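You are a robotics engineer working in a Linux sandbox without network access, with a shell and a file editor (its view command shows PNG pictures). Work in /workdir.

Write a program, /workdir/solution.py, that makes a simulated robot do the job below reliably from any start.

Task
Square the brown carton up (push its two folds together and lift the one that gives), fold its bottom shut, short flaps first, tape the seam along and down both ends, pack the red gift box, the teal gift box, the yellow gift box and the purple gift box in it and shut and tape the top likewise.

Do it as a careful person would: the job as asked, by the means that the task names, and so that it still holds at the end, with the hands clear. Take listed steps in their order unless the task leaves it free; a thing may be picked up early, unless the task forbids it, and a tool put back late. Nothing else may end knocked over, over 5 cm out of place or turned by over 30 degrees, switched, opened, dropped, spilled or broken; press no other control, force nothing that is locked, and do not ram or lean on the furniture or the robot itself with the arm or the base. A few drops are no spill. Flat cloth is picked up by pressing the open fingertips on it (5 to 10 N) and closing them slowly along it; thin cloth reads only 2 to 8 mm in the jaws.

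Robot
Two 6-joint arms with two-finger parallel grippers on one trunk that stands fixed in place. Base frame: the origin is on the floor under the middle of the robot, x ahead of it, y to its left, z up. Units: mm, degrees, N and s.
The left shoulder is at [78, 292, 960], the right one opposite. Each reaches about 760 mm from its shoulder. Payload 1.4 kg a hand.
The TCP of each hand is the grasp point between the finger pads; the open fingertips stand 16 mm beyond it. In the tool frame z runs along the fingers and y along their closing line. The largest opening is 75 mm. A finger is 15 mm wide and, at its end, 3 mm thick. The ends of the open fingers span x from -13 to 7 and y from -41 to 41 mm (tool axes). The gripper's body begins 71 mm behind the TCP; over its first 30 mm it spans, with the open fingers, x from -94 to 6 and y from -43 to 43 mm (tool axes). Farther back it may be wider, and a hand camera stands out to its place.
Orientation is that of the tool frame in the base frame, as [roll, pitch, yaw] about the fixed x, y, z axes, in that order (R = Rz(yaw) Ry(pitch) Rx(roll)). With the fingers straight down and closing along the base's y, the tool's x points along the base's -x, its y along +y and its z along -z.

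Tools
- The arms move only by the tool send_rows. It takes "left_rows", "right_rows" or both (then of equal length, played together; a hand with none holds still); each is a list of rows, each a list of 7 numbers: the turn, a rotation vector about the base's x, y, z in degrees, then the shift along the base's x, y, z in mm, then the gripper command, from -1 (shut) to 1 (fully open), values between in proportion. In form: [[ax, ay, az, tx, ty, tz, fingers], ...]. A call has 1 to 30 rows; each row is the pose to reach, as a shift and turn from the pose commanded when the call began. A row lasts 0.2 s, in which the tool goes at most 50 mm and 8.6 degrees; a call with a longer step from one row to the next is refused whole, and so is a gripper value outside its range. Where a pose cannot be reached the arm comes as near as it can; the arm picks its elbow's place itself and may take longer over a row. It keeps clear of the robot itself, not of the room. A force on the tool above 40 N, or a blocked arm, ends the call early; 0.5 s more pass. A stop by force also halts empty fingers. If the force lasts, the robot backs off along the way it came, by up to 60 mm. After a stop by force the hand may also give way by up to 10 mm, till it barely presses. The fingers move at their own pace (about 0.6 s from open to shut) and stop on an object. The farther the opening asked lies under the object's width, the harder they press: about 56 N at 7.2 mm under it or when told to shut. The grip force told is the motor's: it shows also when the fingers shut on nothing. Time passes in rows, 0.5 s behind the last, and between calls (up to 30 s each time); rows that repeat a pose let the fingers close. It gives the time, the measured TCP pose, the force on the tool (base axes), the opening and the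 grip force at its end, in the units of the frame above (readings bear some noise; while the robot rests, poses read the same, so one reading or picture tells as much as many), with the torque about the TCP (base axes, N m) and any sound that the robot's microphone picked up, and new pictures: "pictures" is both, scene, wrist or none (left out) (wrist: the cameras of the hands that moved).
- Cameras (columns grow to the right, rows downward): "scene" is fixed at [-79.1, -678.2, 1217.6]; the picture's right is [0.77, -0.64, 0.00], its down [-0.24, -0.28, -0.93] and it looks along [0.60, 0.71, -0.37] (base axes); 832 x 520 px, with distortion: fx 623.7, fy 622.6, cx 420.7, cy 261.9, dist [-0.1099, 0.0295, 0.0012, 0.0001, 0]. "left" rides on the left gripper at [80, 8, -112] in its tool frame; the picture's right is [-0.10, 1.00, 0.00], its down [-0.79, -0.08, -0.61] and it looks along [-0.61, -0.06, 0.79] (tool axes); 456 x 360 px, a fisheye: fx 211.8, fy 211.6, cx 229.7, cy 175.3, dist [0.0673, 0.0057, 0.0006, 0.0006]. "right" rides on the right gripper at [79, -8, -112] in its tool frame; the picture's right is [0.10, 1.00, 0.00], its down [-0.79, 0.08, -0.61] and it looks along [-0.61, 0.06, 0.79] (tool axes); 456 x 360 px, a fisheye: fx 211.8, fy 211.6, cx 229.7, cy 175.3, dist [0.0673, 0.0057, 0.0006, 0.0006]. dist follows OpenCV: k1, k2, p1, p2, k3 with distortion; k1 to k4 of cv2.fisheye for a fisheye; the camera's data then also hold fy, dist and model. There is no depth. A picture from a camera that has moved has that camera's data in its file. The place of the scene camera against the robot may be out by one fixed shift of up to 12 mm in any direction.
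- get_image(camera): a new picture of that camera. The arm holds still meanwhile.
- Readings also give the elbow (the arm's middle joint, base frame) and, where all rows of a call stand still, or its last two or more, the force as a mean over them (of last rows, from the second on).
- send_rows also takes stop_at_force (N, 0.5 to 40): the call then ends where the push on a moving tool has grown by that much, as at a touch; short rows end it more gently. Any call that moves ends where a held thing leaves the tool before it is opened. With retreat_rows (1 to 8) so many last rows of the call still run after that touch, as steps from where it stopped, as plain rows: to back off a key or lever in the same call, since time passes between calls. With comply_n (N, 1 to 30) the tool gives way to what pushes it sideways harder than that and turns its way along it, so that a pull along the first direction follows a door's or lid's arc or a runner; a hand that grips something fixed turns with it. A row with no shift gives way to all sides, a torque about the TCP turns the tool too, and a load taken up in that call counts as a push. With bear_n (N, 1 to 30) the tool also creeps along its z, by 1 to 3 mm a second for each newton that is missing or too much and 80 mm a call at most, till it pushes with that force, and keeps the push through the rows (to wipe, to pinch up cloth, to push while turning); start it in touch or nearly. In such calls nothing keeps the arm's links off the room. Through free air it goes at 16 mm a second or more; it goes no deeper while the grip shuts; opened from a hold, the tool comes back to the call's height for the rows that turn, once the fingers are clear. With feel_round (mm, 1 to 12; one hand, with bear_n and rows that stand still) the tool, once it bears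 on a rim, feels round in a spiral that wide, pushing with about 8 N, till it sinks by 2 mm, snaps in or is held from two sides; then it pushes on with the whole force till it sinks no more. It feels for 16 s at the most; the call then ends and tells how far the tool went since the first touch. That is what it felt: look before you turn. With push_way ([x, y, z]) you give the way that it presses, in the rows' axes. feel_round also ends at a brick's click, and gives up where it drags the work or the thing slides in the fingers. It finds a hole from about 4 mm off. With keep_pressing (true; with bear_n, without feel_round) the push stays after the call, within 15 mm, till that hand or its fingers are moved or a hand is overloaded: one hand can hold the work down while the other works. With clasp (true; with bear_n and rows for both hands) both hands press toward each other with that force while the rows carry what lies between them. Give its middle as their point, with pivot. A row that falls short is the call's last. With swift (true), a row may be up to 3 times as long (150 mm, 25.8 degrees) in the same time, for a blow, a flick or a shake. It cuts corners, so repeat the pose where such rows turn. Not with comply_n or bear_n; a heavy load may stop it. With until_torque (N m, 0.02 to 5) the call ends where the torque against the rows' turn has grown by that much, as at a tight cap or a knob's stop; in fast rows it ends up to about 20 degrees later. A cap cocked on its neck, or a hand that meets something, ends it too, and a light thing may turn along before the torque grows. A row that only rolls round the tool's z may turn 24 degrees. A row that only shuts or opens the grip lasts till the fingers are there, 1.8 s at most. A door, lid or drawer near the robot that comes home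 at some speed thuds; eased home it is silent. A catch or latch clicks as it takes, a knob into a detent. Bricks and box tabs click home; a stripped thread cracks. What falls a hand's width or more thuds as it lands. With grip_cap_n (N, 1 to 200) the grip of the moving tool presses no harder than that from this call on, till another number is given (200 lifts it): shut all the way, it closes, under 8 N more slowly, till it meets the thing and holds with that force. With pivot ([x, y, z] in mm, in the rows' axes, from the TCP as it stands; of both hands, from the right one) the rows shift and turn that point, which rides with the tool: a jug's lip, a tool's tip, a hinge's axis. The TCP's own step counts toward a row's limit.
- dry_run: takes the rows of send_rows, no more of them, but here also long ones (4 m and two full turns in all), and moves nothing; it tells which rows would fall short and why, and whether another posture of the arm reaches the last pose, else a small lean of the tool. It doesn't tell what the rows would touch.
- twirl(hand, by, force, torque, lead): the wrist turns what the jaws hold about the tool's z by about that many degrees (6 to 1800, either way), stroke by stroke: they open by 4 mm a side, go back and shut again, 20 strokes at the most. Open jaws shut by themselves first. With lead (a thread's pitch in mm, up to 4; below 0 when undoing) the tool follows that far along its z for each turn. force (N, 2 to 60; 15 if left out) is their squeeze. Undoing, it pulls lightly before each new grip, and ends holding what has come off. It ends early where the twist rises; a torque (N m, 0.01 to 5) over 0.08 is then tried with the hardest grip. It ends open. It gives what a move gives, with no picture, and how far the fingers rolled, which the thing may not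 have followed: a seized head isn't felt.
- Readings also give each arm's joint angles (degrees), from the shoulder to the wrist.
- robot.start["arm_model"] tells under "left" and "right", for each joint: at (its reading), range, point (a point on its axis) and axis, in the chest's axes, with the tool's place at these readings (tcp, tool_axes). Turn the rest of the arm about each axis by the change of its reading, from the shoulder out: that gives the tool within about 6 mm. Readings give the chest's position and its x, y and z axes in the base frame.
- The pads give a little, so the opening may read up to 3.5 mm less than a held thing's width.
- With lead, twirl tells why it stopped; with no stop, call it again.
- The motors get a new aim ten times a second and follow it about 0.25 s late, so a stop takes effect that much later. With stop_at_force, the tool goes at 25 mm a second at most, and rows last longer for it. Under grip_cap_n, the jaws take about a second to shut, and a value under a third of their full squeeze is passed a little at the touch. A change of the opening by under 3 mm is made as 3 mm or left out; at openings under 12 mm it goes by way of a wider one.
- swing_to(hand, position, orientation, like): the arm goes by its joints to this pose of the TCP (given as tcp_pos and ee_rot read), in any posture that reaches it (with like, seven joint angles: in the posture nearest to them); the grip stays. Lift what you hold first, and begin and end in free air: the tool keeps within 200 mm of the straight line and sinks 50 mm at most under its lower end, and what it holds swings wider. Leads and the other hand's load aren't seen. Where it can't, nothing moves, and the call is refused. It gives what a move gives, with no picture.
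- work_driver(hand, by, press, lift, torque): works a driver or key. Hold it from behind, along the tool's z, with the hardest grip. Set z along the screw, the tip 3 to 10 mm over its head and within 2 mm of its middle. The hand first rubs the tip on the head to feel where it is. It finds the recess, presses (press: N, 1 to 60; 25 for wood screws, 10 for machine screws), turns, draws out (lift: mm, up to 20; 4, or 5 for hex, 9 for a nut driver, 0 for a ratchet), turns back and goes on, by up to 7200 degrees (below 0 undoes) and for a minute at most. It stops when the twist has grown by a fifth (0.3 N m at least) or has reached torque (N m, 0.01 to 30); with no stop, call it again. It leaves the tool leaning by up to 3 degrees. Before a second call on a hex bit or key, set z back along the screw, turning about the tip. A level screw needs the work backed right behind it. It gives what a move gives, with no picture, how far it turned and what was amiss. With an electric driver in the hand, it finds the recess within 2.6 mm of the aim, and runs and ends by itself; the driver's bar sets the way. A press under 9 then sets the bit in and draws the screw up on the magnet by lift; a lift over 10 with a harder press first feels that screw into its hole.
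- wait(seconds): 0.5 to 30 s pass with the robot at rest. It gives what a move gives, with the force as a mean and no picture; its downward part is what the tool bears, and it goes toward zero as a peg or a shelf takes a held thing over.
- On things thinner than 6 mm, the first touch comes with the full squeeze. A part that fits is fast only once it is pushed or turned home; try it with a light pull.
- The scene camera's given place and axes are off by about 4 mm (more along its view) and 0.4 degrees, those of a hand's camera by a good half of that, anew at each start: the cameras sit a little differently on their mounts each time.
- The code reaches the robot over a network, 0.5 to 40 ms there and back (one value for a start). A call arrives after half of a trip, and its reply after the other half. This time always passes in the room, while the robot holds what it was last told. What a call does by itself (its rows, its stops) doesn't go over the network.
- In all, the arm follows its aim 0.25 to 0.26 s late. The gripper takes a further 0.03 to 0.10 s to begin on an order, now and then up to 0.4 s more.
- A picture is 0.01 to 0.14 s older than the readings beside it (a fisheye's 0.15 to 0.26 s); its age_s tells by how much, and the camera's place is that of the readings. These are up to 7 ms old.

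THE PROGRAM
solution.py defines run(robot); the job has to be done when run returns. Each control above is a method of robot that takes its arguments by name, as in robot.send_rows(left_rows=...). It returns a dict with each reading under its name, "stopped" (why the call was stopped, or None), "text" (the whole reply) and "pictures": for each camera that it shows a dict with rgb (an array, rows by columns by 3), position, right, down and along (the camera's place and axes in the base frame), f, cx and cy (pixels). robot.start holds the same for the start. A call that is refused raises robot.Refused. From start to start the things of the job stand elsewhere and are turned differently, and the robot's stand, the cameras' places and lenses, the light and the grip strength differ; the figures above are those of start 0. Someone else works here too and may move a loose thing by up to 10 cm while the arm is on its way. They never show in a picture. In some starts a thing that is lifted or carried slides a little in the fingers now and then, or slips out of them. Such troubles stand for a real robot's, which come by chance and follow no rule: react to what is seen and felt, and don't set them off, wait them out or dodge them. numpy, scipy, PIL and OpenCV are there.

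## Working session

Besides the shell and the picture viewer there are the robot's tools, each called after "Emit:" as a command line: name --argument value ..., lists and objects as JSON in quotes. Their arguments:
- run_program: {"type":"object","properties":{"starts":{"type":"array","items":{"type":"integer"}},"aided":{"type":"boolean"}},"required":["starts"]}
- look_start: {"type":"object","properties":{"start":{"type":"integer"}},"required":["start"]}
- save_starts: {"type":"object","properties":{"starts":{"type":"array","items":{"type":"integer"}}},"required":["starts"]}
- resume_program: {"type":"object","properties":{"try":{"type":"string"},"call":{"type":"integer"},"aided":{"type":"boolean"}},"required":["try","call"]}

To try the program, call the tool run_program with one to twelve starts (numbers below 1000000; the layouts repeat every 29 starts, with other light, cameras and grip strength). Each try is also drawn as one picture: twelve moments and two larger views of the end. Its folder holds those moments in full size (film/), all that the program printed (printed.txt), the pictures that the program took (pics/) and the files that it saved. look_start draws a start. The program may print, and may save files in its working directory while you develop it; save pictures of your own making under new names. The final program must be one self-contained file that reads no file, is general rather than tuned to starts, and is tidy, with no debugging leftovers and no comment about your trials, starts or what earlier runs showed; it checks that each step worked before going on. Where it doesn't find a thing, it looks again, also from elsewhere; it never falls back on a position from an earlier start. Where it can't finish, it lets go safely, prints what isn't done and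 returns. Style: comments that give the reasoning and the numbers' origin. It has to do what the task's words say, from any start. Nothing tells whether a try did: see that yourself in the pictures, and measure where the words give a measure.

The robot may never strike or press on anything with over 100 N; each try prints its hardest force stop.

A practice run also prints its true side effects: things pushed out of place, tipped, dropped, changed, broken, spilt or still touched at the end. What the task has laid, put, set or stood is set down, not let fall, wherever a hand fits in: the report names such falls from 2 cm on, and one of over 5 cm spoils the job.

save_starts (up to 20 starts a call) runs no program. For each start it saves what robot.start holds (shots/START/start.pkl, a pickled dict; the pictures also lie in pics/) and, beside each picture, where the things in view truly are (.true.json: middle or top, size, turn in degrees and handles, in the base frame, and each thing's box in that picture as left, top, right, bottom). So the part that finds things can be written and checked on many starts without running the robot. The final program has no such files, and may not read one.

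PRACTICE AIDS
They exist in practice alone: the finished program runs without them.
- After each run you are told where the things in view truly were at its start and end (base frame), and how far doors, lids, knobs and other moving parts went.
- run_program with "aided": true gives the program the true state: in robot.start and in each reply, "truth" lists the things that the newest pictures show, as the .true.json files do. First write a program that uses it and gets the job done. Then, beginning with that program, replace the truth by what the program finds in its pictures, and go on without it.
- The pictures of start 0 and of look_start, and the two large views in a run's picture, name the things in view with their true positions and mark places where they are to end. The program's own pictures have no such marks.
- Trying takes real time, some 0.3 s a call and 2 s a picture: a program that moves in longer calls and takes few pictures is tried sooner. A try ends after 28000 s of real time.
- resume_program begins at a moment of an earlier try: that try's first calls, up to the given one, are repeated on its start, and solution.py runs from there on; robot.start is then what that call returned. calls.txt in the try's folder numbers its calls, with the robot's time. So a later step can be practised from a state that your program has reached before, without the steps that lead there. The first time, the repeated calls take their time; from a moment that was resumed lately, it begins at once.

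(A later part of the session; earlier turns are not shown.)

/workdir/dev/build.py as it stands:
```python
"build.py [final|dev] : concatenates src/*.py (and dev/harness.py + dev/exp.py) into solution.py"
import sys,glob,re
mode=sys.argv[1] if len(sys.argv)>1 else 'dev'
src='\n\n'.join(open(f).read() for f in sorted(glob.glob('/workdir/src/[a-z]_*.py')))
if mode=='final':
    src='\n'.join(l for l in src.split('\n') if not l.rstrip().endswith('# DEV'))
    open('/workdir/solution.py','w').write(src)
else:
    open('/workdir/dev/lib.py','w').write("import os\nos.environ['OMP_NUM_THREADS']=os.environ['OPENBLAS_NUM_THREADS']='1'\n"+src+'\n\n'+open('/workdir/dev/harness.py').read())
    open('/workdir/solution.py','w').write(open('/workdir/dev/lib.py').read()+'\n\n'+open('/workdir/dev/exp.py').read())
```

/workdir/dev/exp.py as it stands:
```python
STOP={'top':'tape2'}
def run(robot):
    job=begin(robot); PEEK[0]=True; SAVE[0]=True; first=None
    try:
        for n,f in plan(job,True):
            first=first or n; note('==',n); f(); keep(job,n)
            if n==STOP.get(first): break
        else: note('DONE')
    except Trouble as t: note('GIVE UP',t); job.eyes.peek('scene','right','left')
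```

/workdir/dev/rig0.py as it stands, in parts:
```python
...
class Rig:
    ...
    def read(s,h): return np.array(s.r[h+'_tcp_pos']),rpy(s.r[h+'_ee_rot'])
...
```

```bash
cd /workdir && python3 dev/build.py final && wc -l solution.py && python3 -m py_compile solution.py && grep -nE "DEV|note\(|peek|truth|open\(" solution.py | head; python3 -m pyflakes solution.py 2>&1 | head
```

```text
2428 solution.py
python3.13: No module named pyflakes
```

```bash
cd /workdir && python3 - <<'E'
import ast,builtins,symtable
src=open('solution.py').read()
t=symtable.symtable(src,'solution.py','exec')
top={s.get_name() for s in t.get_symbols() if s.is_assigned() or s.is_imported() or s.is_namespace()}
bad=set();used=set()
def walk(tb):
    for s in tb.get_symbols():
        if s.is_referenced() and (s.is_global() or tb is t):
            used.add(s.get_name())
            if s.get_name() not in top and not hasattr(builtins,s.get_name()): bad.add((tb.get_name(),s.get_name()))
    for c in tb.get_children(): walk(c)
walk(t)
print('undefined',bad); print('unused',sorted(top-used))
E
cp solution.py dev/final_v1.py; rm -rf dev/src_v9; cp -r src dev/src_v9; free -m; df -h . | tail -1
```

```text
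undefined set()
unused ['run']
               total        used        free      shared  buff/cache   available
Mem:            3984         400        3328          13         524        3583
Swap:              0           0           0
/dev/vda        252G   22G   60G  27% /
```

Emit:
run_program --starts '[290,291,292,293,294,295,296,297,298,299]'

```text
start 290: the program ran to its end; ended at 1172 s after 583 calls; force stops 0; side effects: none; picture: runs/102_start290/film.png
truly, at the start (base frame, mm): brown carton middle [458.0, -33.0, 742.0], turned -75.0 degrees; red gift box middle [521.0, 204.0, 786.0], turned 103.0 degrees; brown carton inside top [415.0, -45.0, 818.0], turned -75.0 degrees; teal gift box middle [503.0, 303.0, 786.0], turned 96.0 degrees; yellow gift box middle [422.0, 186.0, 786.0], turned 98.0 degrees; purple gift box middle [404.0, 284.0, 786.0], turned 105.0 degrees; brown carton left bottom flap middle [366.0, -21.0, 748.0], turned to 0.0 degrees (shut 90.0, open 0.0); brown carton front bottom flap middle [372.0, -56.0, 742.0], turned to 0.0 degrees (shut 90.0, open 0.0); gift board middle [463.0, 244.0, 744.0], turned 100.0 degrees; brown carton left wall middle [448.0, 1.0, 748.0], turned to 2.0 degrees (shut 90.0, open 0.0); brown carton back bottom flap middle [411.0, -201.0, 751.0], turned to 0.0 degrees (shut 90.0, open 0.0); brown carton right bottom flap middle [424.0, -234.0, 744.0], turned to -0.0 degrees (shut 90.0, open 0.0); brown carton back wall middle [497.0, -178.0, 751.0], turned to 178.0 degrees (shut 90.0, open 0.0); brown carton left top flap middle [530.0, 23.0, 748.0], turned to 0.0 degrees (shut 90.0, open 0.0); brown carton right wall middle [506.0, -212.0, 744.0], turned to 2.0 degrees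 (shut 90.0, open 0.0); brown carton back top flap middle [583.0, -154.0, 751.0], turned to 0.0 degrees (shut 90.0, open 0.0)
truly, at the end (base frame, mm): brown carton left top flap middle [436.0, -99.0, 839.0], turned to 90.0 degrees (shut 90.0, open 0.0); brown carton back top flap middle [447.0, -183.0, 843.0], turned to 90.2 degrees (shut 90.0, open 0.0); brown carton left wall middle [414.0, -68.0, 792.0], turned to 88.8 degrees (shut 90.0, open 0.0); brown carton back wall middle [415.0, -205.0, 792.0], turned to 91.2 degrees (shut 90.0, open 0.0); brown carton front top flap middle [509.0, -137.0, 843.0], turned to 90.3 degrees (shut 90.0, open 0.0); brown carton right top flap middle [519.0, -221.0, 838.0], turned to 91.9 degrees (shut 90.0, open 0.0); brown carton back bottom flap middle [447.0, -183.0, 742.0], turned to 90.0 degrees (shut 90.0, open 0.0); gift board middle [463.0, 244.0, 744.0], turned 100.0 degrees; brown carton right wall middle [541.0, -252.0, 792.0], turned to 88.8 degrees (shut 90.0, open 0.0)
truly, parts that move: brown carton left bottom flap turns from 90 (shut) to 0 (open) degrees: 0 at the start, 0 to 156.8 on the way, 89.8 at the end; brown carton front bottom flap turns from 90 (shut) to 0 (open) degrees: 0 at the start, -1.3 to 90.5 on the way, 90.3 at the end; brown carton left wall turns from 90 (shut) to 0 (open) degrees: 2 at the start, 2 to 135 on the way, 88.8 at the end; brown carton back bottom flap turns from 90 (shut) to 0 (open) degrees: 0 at the start, -16.4 to 90.4 on the way, 90 at the end; brown carton right bottom flap turns from 90 (shut) to 0 (open) degrees: -0 at the start, -1.4 to 151.6 on the way, 89.7 at the end; brown carton back wall turns from 90 (shut) to 0 (open) degrees: 178 at the start, 45 to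 178 on the way, 91.2 at the end; brown carton left top flap turns from 90 (shut) to 0 (open) degrees: 0 at the start, 0 to 102.1 on the way, 90 at the end; brown carton right wall turns from 90 (shut) to 0 (open) degrees: 2 at the start, 2 to 135 on the way, 88.8 at the end
open the flat carton
open the flat carton
stand it on its end
square it up
fold the bottom's short flaps
fold the bottom's far flap
fold the bottom's near flap
tape the bottom
tip the carton over
stand it on its bottom
pack the red gift box
pack the red gift box
pack the teal gift box
pack the teal gift box
pack the yellow gift box
pack the yellow gift box
pack the purple gift box
pack the purple gift box
fold the top's short flaps
fold the top's near flap
tape the top
put the tape gun back
Done.

start 291: the program ran to its end; ended at 1147 s after 558 calls; force stops 0; side effects: none; picture: runs/102_start291/film.png
truly, at the start (base frame, mm): red gift box middle [492.0, 91.0, 786.0], turned 94.0 degrees; brown carton inside top [473.0, -152.0, 818.0], turned -78.0 degrees; teal gift box middle [490.0, 191.0, 786.0], turned 87.0 degrees; yellow gift box middle [392.0, 89.0, 786.0], turned 89.0 degrees; purple gift box middle [390.0, 189.0, 786.0], turned 96.0 degrees; brown carton left bottom flap middle [426.0, -126.0, 748.0], turned to 0.0 degrees (shut 90.0, open 0.0); brown carton front bottom flap middle [430.0, -161.0, 742.0], turned to 0.0 degrees (shut 90.0, open 0.0); gift board middle [441.0, 140.0, 744.0], turned 91.0 degrees; brown carton left wall middle [509.0, -108.0, 748.0], turned to 2.0 degrees (shut 90.0, open 0.0); brown carton back bottom flap middle [462.0, -308.0, 751.0], turned to 0.0 degrees (shut 90.0, open 0.0); brown carton right bottom flap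 middle [473.0, -341.0, 744.0], turned to -0.0 degrees (shut 90.0, open 0.0); brown carton back wall middle [548.0, -289.0, 751.0], turned to 178.0 degrees (shut 90.0, open 0.0); brown carton left top flap middle [592.0, -90.0, 748.0], turned to 0.0 degrees (shut 90.0, open 0.0); brown carton front top flap middle [603.0, -123.0, 742.0], turned to 0.0 degrees (shut 90.0, open 0.0); brown carton right wall middle [556.0, -323.0, 744.0], turned to 2.0 degrees (shut 90.0, open 0.0); brown carton back top flap middle [635.0, -270.0, 751.0], turned to 0.0 degrees (shut 90.0, open 0.0)
truly, at the end (base frame, mm): brown carton left top flap middle [437.0, -98.0, 839.0], turned to 90.0 degrees (shut 90.0, open 0.0); brown carton back top flap middle [447.0, -181.0, 843.0], turned to 90.2 degrees (shut 90.0, open 0.0); brown carton left wall middle [416.0, -67.0, 792.0], turned to 89.4 degrees (shut 90.0, open 0.0); brown carton back wall middle [415.0, -203.0, 792.0], turned to 90.6 degrees (shut 90.0, open 0.0); brown carton front top flap middle [510.0, -137.0, 843.0], turned to 90.3 degrees (shut 90.0, open 0.0); brown carton right top flap middle [520.0, -220.0, 839.0], turned to 90.5 degrees (shut 90.0, open 0.0); brown carton back bottom flap middle [447.0, -181.0, 742.0], turned to 90.0 degrees (shut 90.0, open 0.0); gift board middle [441.0, 140.0, 744.0], turned 91.0 degrees; brown carton right wall middle [541.0, -252.0, 792.0], turned to 89.4 degrees (shut 90.0, open 0.0)
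truly, parts that move: brown carton left bottom flap turns from 90 (shut) to 0 (open) degrees: 0 at the start, 0 to 155.7 on the way, 89.7 at the end; brown carton front bottom flap turns from 90 (shut) to 0 (open) degrees: 0 at the start, -1.1 to 90.4 on the way, 90.2 at the end; brown carton left wall turns from 90 (shut) to 0 (open) degrees: 2 at the start, 2 to 135 on the way, 89.4 at the end; brown carton back bottom flap turns from 90 (shut) to 0 (open) degrees: 0 at the start, -12 to 90.4 on the way, 90 at the end; brown carton right bottom flap turns from 90 (shut) to 0 (open) degrees: -0 at the start, -1 to 148 on the way, 89.7 at the end; brown carton back wall turns from 90 (shut) to 0 (open) degrees: 178 at the start, 45 to 178 on the way, 90.6 at the end; brown carton left top flap turns from 90 (shut) to 0 (open) degrees: 0 at the start, 0 to 101.7 on the way, 90 at the end; brown carton front top flap turns from 90 (shut) to 0 (open) degrees: 0 at the start, -12.1 to 90.3 on the way, 90.3 at the end
open the flat carton
open the flat carton
stand it on its end
square it up
fold the bottom's short flaps
fold the bottom's far flap
fold the bottom's near flap
tape the bottom
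tip the carton over
stand it on its bottom
pack the red gift box
pack the red gift box
pack the teal gift box
pack the teal gift box
pack the yellow gift box
pack the purple gift box
pack the purple gift box
fold the top's short flaps
fold the top's near flap
tape the top
put the tape gun back
Done.

start 292: the program ran to its end; ended at 582 s after 262 calls; force stops 0; side effects: none; picture: runs/102_start292/film.png
truly, at the start (base frame, mm): red gift box middle [536.0, 93.0, 786.0], turned 101.0 degrees; brown carton inside top [454.0, -157.0, 818.0], turned -74.0 degrees; teal gift box middle [521.0, 191.0, 786.0], turned 94.0 degrees; yellow gift box middle [437.0, 78.0, 786.0], turned 96.0 degrees; purple gift box middle [422.0, 177.0, 786.0], turned 103.0 degrees; gift board middle [479.0, 135.0, 744.0], turned 98.0 degrees; brown carton left bottom flap middle [406.0, -135.0, 748.0], turned to 0.0 degrees (shut 90.0, open 0.0); brown carton front bottom flap middle [412.0, -170.0, 742.0], turned to 0.0 degrees (shut 90.0, open 0.0); brown carton left wall middle [487.0, -111.0, 748.0], turned to 2.0 degrees (shut 90.0, open 0.0); brown carton back bottom flap middle [454.0, -314.0, 751.0], turned to 0.0 degrees (shut 90.0, open 0.0); brown carton left top flap middle [569.0, -87.0, 748.0], turned to 0.0 degrees (shut 90.0, open 0.0); brown carton right bottom flap middle [467.0, -346.0, 744.0], turned to -0.0 degrees (shut 90.0, open 0.0); brown carton front top flap middle [583.0, -120.0, 742.0], turned to 0.0 degrees (shut 90.0, open 0.0); brown carton back wall middle [539.0, -289.0, 751.0], turned to 178.0 degrees (shut 90.0, open 0.0)
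truly, at the end (base frame, mm): brown carton middle [393.0, -191.0, 866.0], turned -51.0 degrees; red gift box middle [536.0, 93.0, 786.0], turned 101.0 degrees; teal gift box middle [521.0, 191.0, 786.0], turned 94.0 degrees; yellow gift box middle [437.0, 78.0, 786.0], turned 96.0 degrees; purple gift box middle [422.0, 177.0, 786.0], turned 103.0 degrees; brown carton left bottom flap middle [406.0, -87.0, 912.0], turned to 92.4 degrees (shut 90.0, open 0.0); brown carton front bottom flap middle [414.0, -173.0, 943.0], turned to 47.3 degrees (shut 90.0, open 0.0); brown carton left wall middle [383.0, -57.0, 866.0], turned to 88.7 degrees (shut 90.0, open 0.0); brown carton back bottom flap middle [492.0, -114.0, 943.0], turned to 47.5 degrees (shut 90.0, open 0.0); brown carton left top flap middle [383.0, -57.0, 782.0], turned to 0.0 degrees (shut 90.0, open 0.0); brown carton front top flap middle [393.0, -191.0, 778.0], turned to 0.3 degrees (shut 90.0, open 0.0); brown carton right bottom flap middle [500.0, -200.0, 914.0], turned to 88.5 degrees (shut 90.0, open 0.0); brown carton back wall middle [514.0, -96.0, 866.0], turned to 91.3 degrees (shut 90.0, open 0.0); brown carton right wall middle [524.0, -230.0, 866.0], turned to 88.7 degrees (shut 90.0, open 0.0); brown carton back top flap middle [513.0, -97.0, 778.0], turned to 0.6 degrees (shut 90.0, open 0.0); gift board middle [479.0, 135.0, 744.0], turned 98.0 degrees
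truly, parts that move: brown carton left bottom flap turns from 90 (shut) to 0 (open) degrees: 0 at the start, -0.1 to 153.2 on the way, 92.4 at the end; brown carton front bottom flap turns from 90 (shut) to 0 (open) degrees: 0 at the start, -0.4 to 81.2 on the way, 47.3 at the end; brown carton left wall turns from 90 (shut) to 0 (open) degrees: 2 at the start, 2 to 135 on the way, 88.7 at the end; brown carton back bottom flap turns from 90 (shut) to 0 (open) degrees: 0 at the start, -11.7 to 81.8 on the way, 47.5 at the end; brown carton left top flap turns from 90 (shut) to 0 (open) degrees: 0 at the start, 0 to 0 on the way, 0 at the end; brown carton right bottom flap turns from 90 (shut) to 0 (open) degrees: -0 at the start, -0.8 to 146.7 on the way, 88.5 at the end; brown carton front top flap turns from 90 (shut) to 0 (open) degrees: 0 at the start, 0 to 0.5 on the way, 0.3 at the end; brown carton back wall turns from 90 (shut) to 0 (open) degrees: 178 at the start, 45 to 178 on the way, 91.3 at the end
open the flat carton
open the flat carton
stand it on its end
square it up
fold the bottom's short flaps
fold the bottom's far flap
fold the bottom's near flap
tape the bottom
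Trouble: a move was cut short: stopped in row 9 (right hand): the held thing left the tool; the commanded pose is now the measured one
tape the bottom
Trouble: a place is out of the right hand's reach
Trouble: a place is out of the right hand's reach
Trouble: a place is out of the right hand's reach
Trouble: a place is out of the right hand's reach
Trouble: a place is out of the right hand's reach
Giving up: the trouble lasts
Trouble: a place is out of the right hand's reach
Trouble: a place is out of the right hand's reach
Trouble: a place is out of the right hand's reach
Not done: tape the bottom; tip the carton over; stand it on its bottom; pack the red gift box; pack the teal gift box; pack the yellow gift box; pack the purple gift box; fold the top's short flaps; fold the top's far flap; fold the top's near flap; tape the top; put the tape gun back

start 293: the program ran to its end; ended at 1236 s after 617 calls; force stops 0; side effects: none; picture: runs/102_start293/film.png
truly, at the start (base frame, mm): red gift box middle [584.0, 84.0, 786.0], turned 92.0 degrees; brown carton inside top [432.0, -124.0, 818.0], turned -106.0 degrees; teal gift box middle [586.0, 184.0, 786.0], turned 84.0 degrees; yellow gift box middle [484.0, 86.0, 786.0], turned 86.0 degrees; purple gift box middle [486.0, 186.0, 786.0], turned 94.0 degrees; brown carton front bottom flap middle [389.0, -111.0, 742.0], turned to 0.0 degrees (shut 90.0, open 0.0); brown carton left bottom flap middle [403.0, -78.0, 748.0], turned to 0.0 degrees (shut 90.0, open 0.0); brown carton back bottom flap middle [347.0, -255.0, 751.0], turned to 0.0 degrees (shut 90.0, open 0.0); brown carton right bottom flap middle [340.0, -290.0, 744.0], turned to -0.0 degrees (shut 90.0, open 0.0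); brown carton left wall middle [484.0, -103.0, 748.0], turned to 2.0 degrees (shut 90.0, open 0.0); brown carton back wall middle [432.0, -280.0, 751.0], turned to 178.0 degrees (shut 90.0, open 0.0); brown carton right wall middle [422.0, -314.0, 744.0], turned to 2.0 degrees (shut 90.0, open 0.0); gift board middle [535.0, 135.0, 744.0], turned 88.0 degrees; brown carton left top flap middle [566.0, -127.0, 748.0], turned to 0.0 degrees (shut 90.0, open 0.0); brown carton front top flap middle [560.0, -161.0, 742.0], turned to 0.0 degrees (shut 90.0, open 0.0); brown carton back top flap middle [517.0, -305.0, 751.0], turned to 0.0 degrees (shut 90.0, open 0.0)
truly, at the end (base frame, mm): brown carton middle [544.0, -106.0, 792.0], turned -55.0 degrees; brown carton left top flap middle [439.0, -91.0, 839.0], turned to 90.0 degrees (shut 90.0, open 0.0); brown carton back top flap middle [450.0, -174.0, 843.0], turned to 90.2 degrees (shut 90.0, open 0.0); brown carton left wall middle [417.0, -60.0, 792.0], turned to 89.3 degrees (shut 90.0, open 0.0); brown carton back wall middle [419.0, -196.0, 792.0], turned to 90.7 degrees (shut 90.0, open 0.0); brown carton front top flap middle [513.0, -128.0, 843.0], turned to 90.3 degrees (shut 90.0, open 0.0); brown carton right top flap middle [524.0, -212.0, 839.0], turned to 90.6 degrees (shut 90.0, open 0.0); brown carton back bottom flap middle [450.0, -174.0, 742.0], turned to 90.0 degrees (shut 90.0, open 0.0); brown carton right wall middle [546.0, -243.0, 792.0], turned to 89.3 degrees (shut 90.0, open 0.0); gift board middle [535.0, 135.0, 744.0], turned 88.0 degrees
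truly, parts that move: brown carton front bottom flap turns from 90 (shut) to 0 (open) degrees: 0 at the start, -1.1 to 90.4 on the way, 90.2 at the end; brown carton left bottom flap turns from 90 (shut) to 0 (open) degrees: 0 at the start, 0 to 153.7 on the way, 89.7 at the end; brown carton back bottom flap turns from 90 (shut) to 0 (open) degrees: 0 at the start, -11.1 to 90.4 on the way, 90 at the end; brown carton right bottom flap turns from 90 (shut) to 0 (open) degrees: -0 at the start, -0.9 to 147.3 on the way, 89.7 at the end; brown carton left wall turns from 90 (shut) to 0 (open) degrees: 2 at the start, 2 to 135 on the way, 89.3 at the end; brown carton back wall turns from 90 (shut) to 0 (open) degrees: 178 at the start, 45 to 178 on the way, 90.7 at the end; brown carton right wall turns from 90 (shut) to 0 (open) degrees: 2 at the start, 2 to 135 on the way, 89.3 at the end; brown carton left top flap turns from 90 (shut) to 0 (open) degrees: 0 at the start, 0 to 102 on the way, 90 at the end
open the flat carton
open the flat carton
stand it on its end
square it up
fold the bottom's short flaps
fold the bottom's far flap
fold the bottom's near flap
tape the bottom
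tip the carton over
stand it on its bottom
pack the red gift box
pack the red gift box
pack the teal gift box
pack the teal gift box
pack the yellow gift box
pack the yellow gift box
pack the purple gift box
pack the purple gift box
fold the top's short flaps
fold the top's near flap
tape the top
Trouble: the gun has slid in the fingers
tape the top
put the tape gun back
Done.

start 294: the program ran to its end; ended at 1279 s after 624 calls; force stops 0; side effects: none; picture: runs/102_start294/film.png
truly, at the start (base frame, mm): red gift box middle [628.0, 74.0, 786.0], turned 102.0 degrees; brown carton inside top [488.0, -131.0, 818.0], turned -92.0 degrees; teal gift box middle [612.0, 173.0, 786.0], turned 95.0 degrees; yellow gift box middle [529.0, 58.0, 786.0], turned 97.0 degrees; purple gift box middle [513.0, 157.0, 786.0], turned 104.0 degrees; brown carton left bottom flap middle [450.0, -94.0, 748.0], turned to 0.0 degrees (shut 90.0, open 0.0); brown carton front bottom flap middle [444.0, -129.0, 742.0], turned to 0.0 degrees (shut 90.0, open 0.0); brown carton back bottom flap middle [438.0, -279.0, 751.0], turned to 0.0 degrees (shut 90.0, open 0.0); brown carton left wall middle [534.0, -98.0, 748.0], turned to 2.0 degrees (shut 90.0, open 0.0); brown carton right bottom flap middle [440.0, -314.0, 744.0], turned to -0.0 degrees (shut 90.0, open 0.0); gift board middle [570.0, 115.0, 744.0], turned 99.0 degrees; brown carton back wall middle [527.0, -282.0, 751.0], turned to 178.0 degrees (shut 90.0, open 0.0); brown carton right wall middle [525.0, -318.0, 744.0], turned to 2.0 degrees (shut 90.0, open 0.0); brown carton left top flap middle [619.0, -101.0, 748.0], turned to 0.0 degrees (shut 90.0, open 0.0); brown carton front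 top flap middle [622.0, -136.0, 742.0], turned to 0.0 degrees (shut 90.0, open 0.0); brown carton back top flap middle [616.0, -286.0, 751.0], turned to 0.0 degrees (shut 90.0, open 0.0)
truly, at the end (base frame, mm): brown carton middle [539.0, -111.0, 792.0], turned -57.0 degrees; brown carton left top flap middle [435.0, -92.0, 839.0], turned to 90.0 degrees (shut 90.0, open 0.0); brown carton back top flap middle [444.0, -176.0, 843.0], turned to 90.2 degrees (shut 90.0, open 0.0); brown carton left wall middle [414.0, -60.0, 792.0], turned to 89.3 degrees (shut 90.0, open 0.0); brown carton back wall middle [412.0, -197.0, 792.0], turned to 90.7 degrees (shut 90.0, open 0.0); brown carton front top flap middle [508.0, -132.0, 843.0], turned to 90.3 degrees (shut 90.0, open 0.0); brown carton right top flap middle [516.0, -215.0, 837.0], turned to 92.6 degrees (shut 90.0, open 0.0); brown carton back bottom flap middle [444.0, -176.0, 742.0], turned to 90.0 degrees (shut 90.0, open 0.0); brown carton right wall middle [537.0, -247.0, 792.0], turned to 89.3 degrees (shut 90.0, open 0.0); gift board middle [570.0, 115.0, 744.0], turned 99.0 degrees
truly, parts that move: brown carton left bottom flap turns from 90 (shut) to 0 (open) degrees: 0 at the start, 0 to 153.3 on the way, 89.7 at the end; brown carton front bottom flap turns from 90 (shut) to 0 (open) degrees: 0 at the start, -1.2 to 90.4 on the way, 90.2 at the end; brown carton back bottom flap turns from 90 (shut) to 0 (open) degrees: 0 at the start, -9.7 to 90.4 on the way, 90 at the end; brown carton left wall turns from 90 (shut) to 0 (open) degrees: 2 at the start, 2 to 135 on the way, 89.3 at the end; brown carton right bottom flap turns from 90 (shut) to 0 (open) degrees: -0 at the start, -5.5 to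 149 on the way, 89.7 at the end; brown carton back wall turns from 90 (shut) to 0 (open) degrees: 178 at the start, 45 to 178 on the way, 90.7 at the end; brown carton right wall turns from 90 (shut) to 0 (open) degrees: 2 at the start, 2 to 135 on the way, 89.3 at the end; brown carton left top flap turns from 90 (shut) to 0 (open) degrees: 0 at the start, -1.1 to 102.2 on the way, 90 at the end
open the flat carton
open the flat carton
stand it on its end
square it up
fold the bottom's short flaps
fold the bottom's far flap
fold the bottom's near flap
tape the bottom
tip the carton over
stand it on its bottom
pack the red gift box
pack the red gift box
pack the red gift box
pack the teal gift box
pack the teal gift box
pack the teal gift box
pack the yellow gift box
pack the yellow gift box
pack the purple gift box
pack the purple gift box
pack the purple gift box
fold the top's short flaps
fold the top's near flap
tape the top
put the tape gun back
Done.

start 295: the program ran to its end; ended at 1280 s after 624 calls; force stops 0; side effects: none; picture: runs/102_start295/film.png
truly, at the start (base frame, mm): red gift box middle [473.0, 218.0, 786.0], turned -156.0 degrees; brown carton inside top [422.0, -104.0, 818.0], turned -94.0 degrees; teal gift box middle [380.0, 183.0, 786.0], turned -163.0 degrees; yellow gift box middle [509.0, 125.0, 786.0], turned -161.0 degrees; purple gift box middle [415.0, 90.0, 786.0], turned -154.0 degrees; brown carton left bottom flap middle [384.0, -67.0, 748.0], turned to 0.0 degrees (shut 90.0, open 0.0); brown carton front bottom flap middle [378.0, -101.0, 742.0], turned to 0.0 degrees (shut 90.0, open 0.0); brown carton back bottom flap middle [367.0, -251.0, 751.0], turned to 0.0 degrees (shut 90.0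, open 0.0); brown carton left wall middle [469.0, -73.0, 748.0], turned to 2.0 degrees (shut 90.0, open 0.0); gift board middle [444.0, 154.0, 744.0], turned -159.0 degrees; brown carton back wall middle [456.0, -257.0, 751.0], turned to 178.0 degrees (shut 90.0, open 0.0); brown carton left top flap middle [554.0, -79.0, 748.0], turned to 0.0 degrees (shut 90.0, open 0.0); brown carton front top flap middle [555.0, -114.0, 742.0], turned to 0.0 degrees (shut 90.0, open 0.0); brown carton back top flap middle [544.0, -263.0, 751.0], turned to 0.0 degrees (shut 90.0, open 0.0)
truly, at the end (base frame, mm): brown carton middle [546.0, -114.0, 792.0], turned -56.0 degrees; brown carton left top flap middle [442.0, -97.0, 839.0], turned to 90.0 degrees (shut 90.0, open 0.0); brown carton back top flap middle [451.0, -180.0, 843.0], turned to 90.2 degrees (shut 90.0, open 0.0); brown carton left wall middle [420.0, -65.0, 792.0], turned to 89.5 degrees (shut 90.0, open 0.0); brown carton back wall middle [419.0, -201.0, 792.0], turned to 90.5 degrees (shut 90.0, open 0.0); brown carton front top flap middle [514.0, -136.0, 843.0], turned to 90.3 degrees (shut 90.0, open 0.0); gift board middle [444.0, 154.0, 744.0], turned -159.0 degrees; brown carton right top flap middle [524.0, -219.0, 839.0], turned to 90.5 degrees (shut 90.0, open 0.0); brown carton right wall middle [546.0, -250.0, 792.0], turned to 89.5 degrees (shut 90.0, open 0.0)
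truly, parts that move: brown carton left bottom flap turns from 90 (shut) to 0 (open) degrees: 0 at the start, 0 to 152.7 on the way, 89.7 at the end; brown carton front bottom flap turns from 90 (shut) to 0 (open) degrees: 0 at the start, -0.9 to 90.4 on the way, 90 at the end; brown carton back bottom flap turns from 90 (shut) to 0 (open) degrees: 0 at the start, -15.8 to 90.4 on the way, 90 at the end; brown carton left wall turns from 90 (shut) to 0 (open) degrees: 2 at the start, 2 to 135 on the way, 89.5 at the end; brown carton back wall turns from 90 (shut) to 0 (open) degrees: 178 at the start, 45 to 178 on the way, 90.5 at the end; brown carton left top flap turns from 90 (shut) to 0 (open) degrees: 0 at the start, 0 to 102.2 on the way, 90 at the end; brown carton front top flap turns from 90 (shut) to 0 (open) degrees: 0 at the start, -12.1 to 90.3 on the way, 90.3 at the end; brown carton back top flap turns from 90 (shut) to 0 (open) degrees: 0 at the start, 0 to 90.3 on the way, 90.2 at the end
open the flat carton
open the flat carton
stand it on its end
square it up
fold the bottom's short flaps
fold the bottom's far flap
fold the bottom's near flap
tape the bottom
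tip the carton over
stand it on its bottom
pack the red gift box
pack the red gift box
pack the teal gift box
Trouble: not where it was: teal
pack the teal gift box
pack the teal gift box
pack the yellow gift box
pack the yellow gift box
pack the purple gift box
pack the purple gift box
fold the top's short flaps
fold the top's near flap
tape the top
put the tape gun back
Done.

start 296: the program ran to its end; ended at 1122 s after 565 calls; force stops 0; side effects: none; picture: runs/102_start296/film.png
truly, at the start (base frame, mm): brown carton middle [490.0, -93.0, 742.0], turned -101.0 degrees; red gift box middle [530.0, 226.0, 786.0], turned 163.0 degrees; brown carton inside top [446.0, -85.0, 818.0], turned -101.0 degrees; teal gift box middle [436.0, 260.0, 786.0], turned 156.0 degrees; yellow gift box middle [496.0, 132.0, 786.0], turned 158.0 degrees; purple gift box middle [402.0, 166.0, 786.0], turned 165.0 degrees; gift board middle [466.0, 196.0, 744.0], turned 160.0 degrees; brown carton left bottom flap middle [413.0, -43.0, 748.0], turned to 0.0 degrees (shut 90.0, open 0.0); brown carton front bottom flap middle [403.0, -77.0, 742.0], turned to 0.0 degrees (shut 90.0, open 0.0); brown carton back bottom flap middle [375.0, -224.0, 751.0], turned to 0.0 degrees (shut 90.0, open 0.0); brown carton left wall middle [496.0, -59.0, 748.0], turned to 2.0 degrees (shut 90.0, open 0.0); brown carton back wall middle [462.0, -240.0, 751.0], turned to 178.0 degrees (shut 90.0, open 0.0); brown carton left top flap middle [580.0, -74.0, 748.0], turned to 0.0 degrees (shut 90.0, open 0.0); brown carton front top flap middle [577.0, -110.0, 742.0], turned to 0.0 degrees (shut 90.0, open 0.0); brown carton back top flap middle [549.0, -257.0,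 751.0], turned to 0.0 degrees (shut 90.0, open 0.0)
truly, at the end (base frame, mm): brown carton middle [543.0, -105.0, 792.0], turned -55.0 degrees; brown carton left top flap middle [439.0, -90.0, 839.0], turned to 90.0 degrees (shut 90.0, open 0.0); brown carton back top flap middle [451.0, -174.0, 843.0], turned to 90.2 degrees (shut 90.0, open 0.0); brown carton left wall middle [417.0, -59.0, 792.0], turned to 89.0 degrees (shut 90.0, open 0.0); brown carton back wall middle [419.0, -196.0, 792.0], turned to 91.0 degrees (shut 90.0, open 0.0); brown carton front top flap middle [512.0, -127.0, 843.0], turned to 90.3 degrees (shut 90.0, open 0.0); brown carton right top flap middle [523.0, -211.0, 839.0], turned to 90.6 degrees (shut 90.0, open 0.0); gift board middle [466.0, 196.0, 744.0], turned 160.0 degrees; brown carton right wall middle [546.0, -242.0, 792.0], turned to 89.0 degrees (shut 90.0, open 0.0)
truly, parts that move: brown carton left bottom flap turns from 90 (shut) to 0 (open) degrees: 0 at the start, 0 to 146.6 on the way, 89.7 at the end; brown carton front bottom flap turns from 90 (shut) to 0 (open) degrees: 0 at the start, -0.8 to 90.4 on the way, 90 at the end; brown carton back bottom flap turns from 90 (shut) to 0 (open) degrees: 0 at the start, -11 to 90.4 on the way, 90 at the end; brown carton left wall turns from 90 (shut) to 0 (open) degrees: 2 at the start, 2 to 135 on the way, 89 at the end; brown carton back wall turns from 90 (shut) to 0 (open) degrees: 178 at the start, 45 to 178 on the way, 91 at the end; brown carton left top flap turns from 90 (shut) to 0 (open) degrees: 0 at the start, 0 to 102.5 on the way, 90 at the end; brown carton front top flap turns from 90 (shut) to 0 (open) degrees: 0 at the start, -13.1 to 90.3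 on the way, 90.3 at the end; brown carton back top flap turns from 90 (shut) to 0 (open) degrees: 0 at the start, -0.5 to 90.3 on the way, 90.2 at the end
open the flat carton
open the flat carton
stand it on its end
square it up
fold the bottom's short flaps
fold the bottom's far flap
fold the bottom's near flap
tape the bottom
tip the carton over
stand it on its bottom
pack the red gift box
pack the red gift box
pack the teal gift box
pack the teal gift box
pack the yellow gift box
pack the yellow gift box
pack the purple gift box
pack the purple gift box
fold the top's short flaps
fold the top's near flap
tape the top
put the tape gun back
Done.

start 297: the program ran to its end; ended at 1214 s after 593 calls; force stops 0; side effects: none; picture: runs/102_start297/film.png
truly, at the start (base frame, mm): brown carton middle [430.0, -137.0, 742.0], turned -68.0 degrees; red gift box middle [430.0, 166.0, 786.0], turned -82.0 degrees; brown carton inside top [388.0, -154.0, 818.0], turned -68.0 degrees; teal gift box middle [439.0, 66.0, 786.0], turned -89.0 degrees; yellow gift box middle [530.0, 174.0, 786.0], turned -87.0 degrees; purple gift box middle [538.0, 74.0, 786.0], turned -80.0 degrees; brown carton left bottom flap middle [338.0, -136.0, 748.0], turned to 0.0 degrees (shut 90.0, open 0.0); brown carton front bottom flap middle [347.0, -170.0, 742.0], turned to 0.0 degrees (shut 90.0, open 0.0); brown carton left wall middle [417.0, -104.0, 748.0], turned to 2.0 degrees (shut 90.0, open 0.0); brown carton left top flap middle [495.0, -73.0, 748.0], turned to 0.0 degrees (shut 90.0, open 0.0); gift board middle [484.0, 120.0, 744.0], turned -85.0 degrees; brown carton front top flap middle [512.0, -104.0, 742.0], turned to 0.0 degrees (shut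 90.0, open 0.0); brown carton back bottom flap middle [403.0, -309.0, 751.0], turned to 0.0 degrees (shut 90.0, open 0.0); brown carton back wall middle [486.0, -276.0, 751.0], turned to 178.0 degrees (shut 90.0, open 0.0); brown carton right bottom flap middle [420.0, -340.0, 744.0], turned to -0.0 degrees (shut 90.0, open 0.0); brown carton right wall middle [499.0, -309.0, 744.0], turned to 2.0 degrees (shut 90.0, open 0.0)
truly, at the end (base frame, mm): brown carton left top flap middle [441.0, -102.0, 839.0], turned to 90.0 degrees (shut 90.0, open 0.0); brown carton back top flap middle [451.0, -188.0, 843.0], turned to 90.2 degrees (shut 90.0, open 0.0); brown carton left wall middle [419.0, -72.0, 792.0], turned to 88.1 degrees (shut 90.0, open 0.0); brown carton back wall middle [420.0, -209.0, 792.0], turned to 91.9 degrees (shut 90.0, open 0.0); brown carton front top flap middle [513.0, -140.0, 843.0], turned to 90.3 degrees (shut 90.0, open 0.0); brown carton right top flap middle [522.0, -226.0, 838.0], turned to 91.9 degrees (shut 90.0, open 0.0); brown carton back bottom flap middle [451.0, -188.0, 742.0], turned to 90.0 degrees (shut 90.0, open 0.0); gift board middle [484.0, 120.0, 744.0], turned -85.0 degrees; brown carton right wall middle [545.0, -257.0, 792.0], turned to 88.1 degrees (shut 90.0, open 0.0)
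truly, parts that move: brown carton left bottom flap turns from 90 (shut) to 0 (open) degrees: 0 at the start, -0.3 to 151.1 on the way, 89.7 at the end; brown carton front bottom flap turns from 90 (shut) to 0 (open) degrees: 0 at the start, -1.1 to 90.4 on the way, 90 at the end; brown carton left wall turns from 90 (shut) to 0 (open) degrees: 2 at the start, 2 to 135 on the way, 88.1 at the end; brown carton left top flap turns from 90 (shut) to 0 (open) degrees: 0 at the start, 0 to 101.9 on the way, 90 at the end; brown carton front top flap turns from 90 (shut) to 0 (open) degrees: 0 at the start, -13.5 to 90.3 on the way, 90.3 at the end; brown carton back bottom flap turns from 90 (shut) to 0 (open) degrees: 0 at the start, -16.3 to 90.4 on the way, 90 at the end; brown carton back wall turns from 90 (shut) to 0 (open) degrees: 178 at the start, 45 to 178 on the way, 91.9 at the end; brown carton right bottom flap turns from 90 (shut) to 0 (open) degrees: -0 at the start, -0.9 to 153.2 on the way, 89.7 at the end
open the flat carton
open the flat carton
stand it on its end
square it up
fold the bottom's short flaps
fold the bottom's far flap
fold the bottom's near flap
tape the bottom
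tip the carton over
stand it on its bottom
pack the red gift box
pack the red gift box
pack the teal gift box
pack the teal gift box
pack the yellow gift box
pack the yellow gift box
pack the purple gift box
pack the purple gift box
fold the top's short flaps
fold the top's near flap
tape the top
put the tape gun back
Done.

start 298: the program ran to its end; ended at 1306 s after 625 calls; force stops 0; side effects: none; picture: runs/102_start298/film.png
truly, at the start (base frame, mm): red gift box middle [580.0, 102.0, 786.0], turned 105.0 degrees; brown carton inside top [441.0, -111.0, 818.0], turned -108.0 degrees; teal gift box middle [559.0, 200.0, 786.0], turned 98.0 degrees; yellow gift box middle [482.0, 81.0, 786.0], turned 100.0 degrees; purple gift box middle [461.0, 179.0, 786.0], turned 107.0 degrees; brown carton front bottom flap middle [399.0, -97.0, 742.0], turned to 0.0 degrees (shut 90.0, open 0.0); brown carton left bottom flap middle [414.0, -65.0, 748.0], turned to 0.0 degrees (shut 90.0, open 0.0); brown carton back bottom flap middle [353.0, -240.0, 751.0], turned to 0.0 degrees (shut 90.0, open 0.0); gift board middle [521.0, 140.0, 744.0], turned 102.0 degrees; brown carton left wall middle [494.0, -91.0, 748.0], turned to 2.0 degrees (shut 90.0, open 0.0); brown carton back wall middle [437.0, -267.0, 751.0], turned to 178.0 degrees (shut 90.0, open 0.0); brown carton left top flap middle [575.0, -117.0, 748.0], turned to 0.0 degrees (shut 90.0, open 0.0); brown carton front top flap middle [568.0, -152.0, 742.0], turned to 0.0 degrees (shut 90.0, open 0.0); brown carton back top flap middle [522.0, -294.0, 751.0], turned to 0.0 degrees (shut 90.0, open 0.0)
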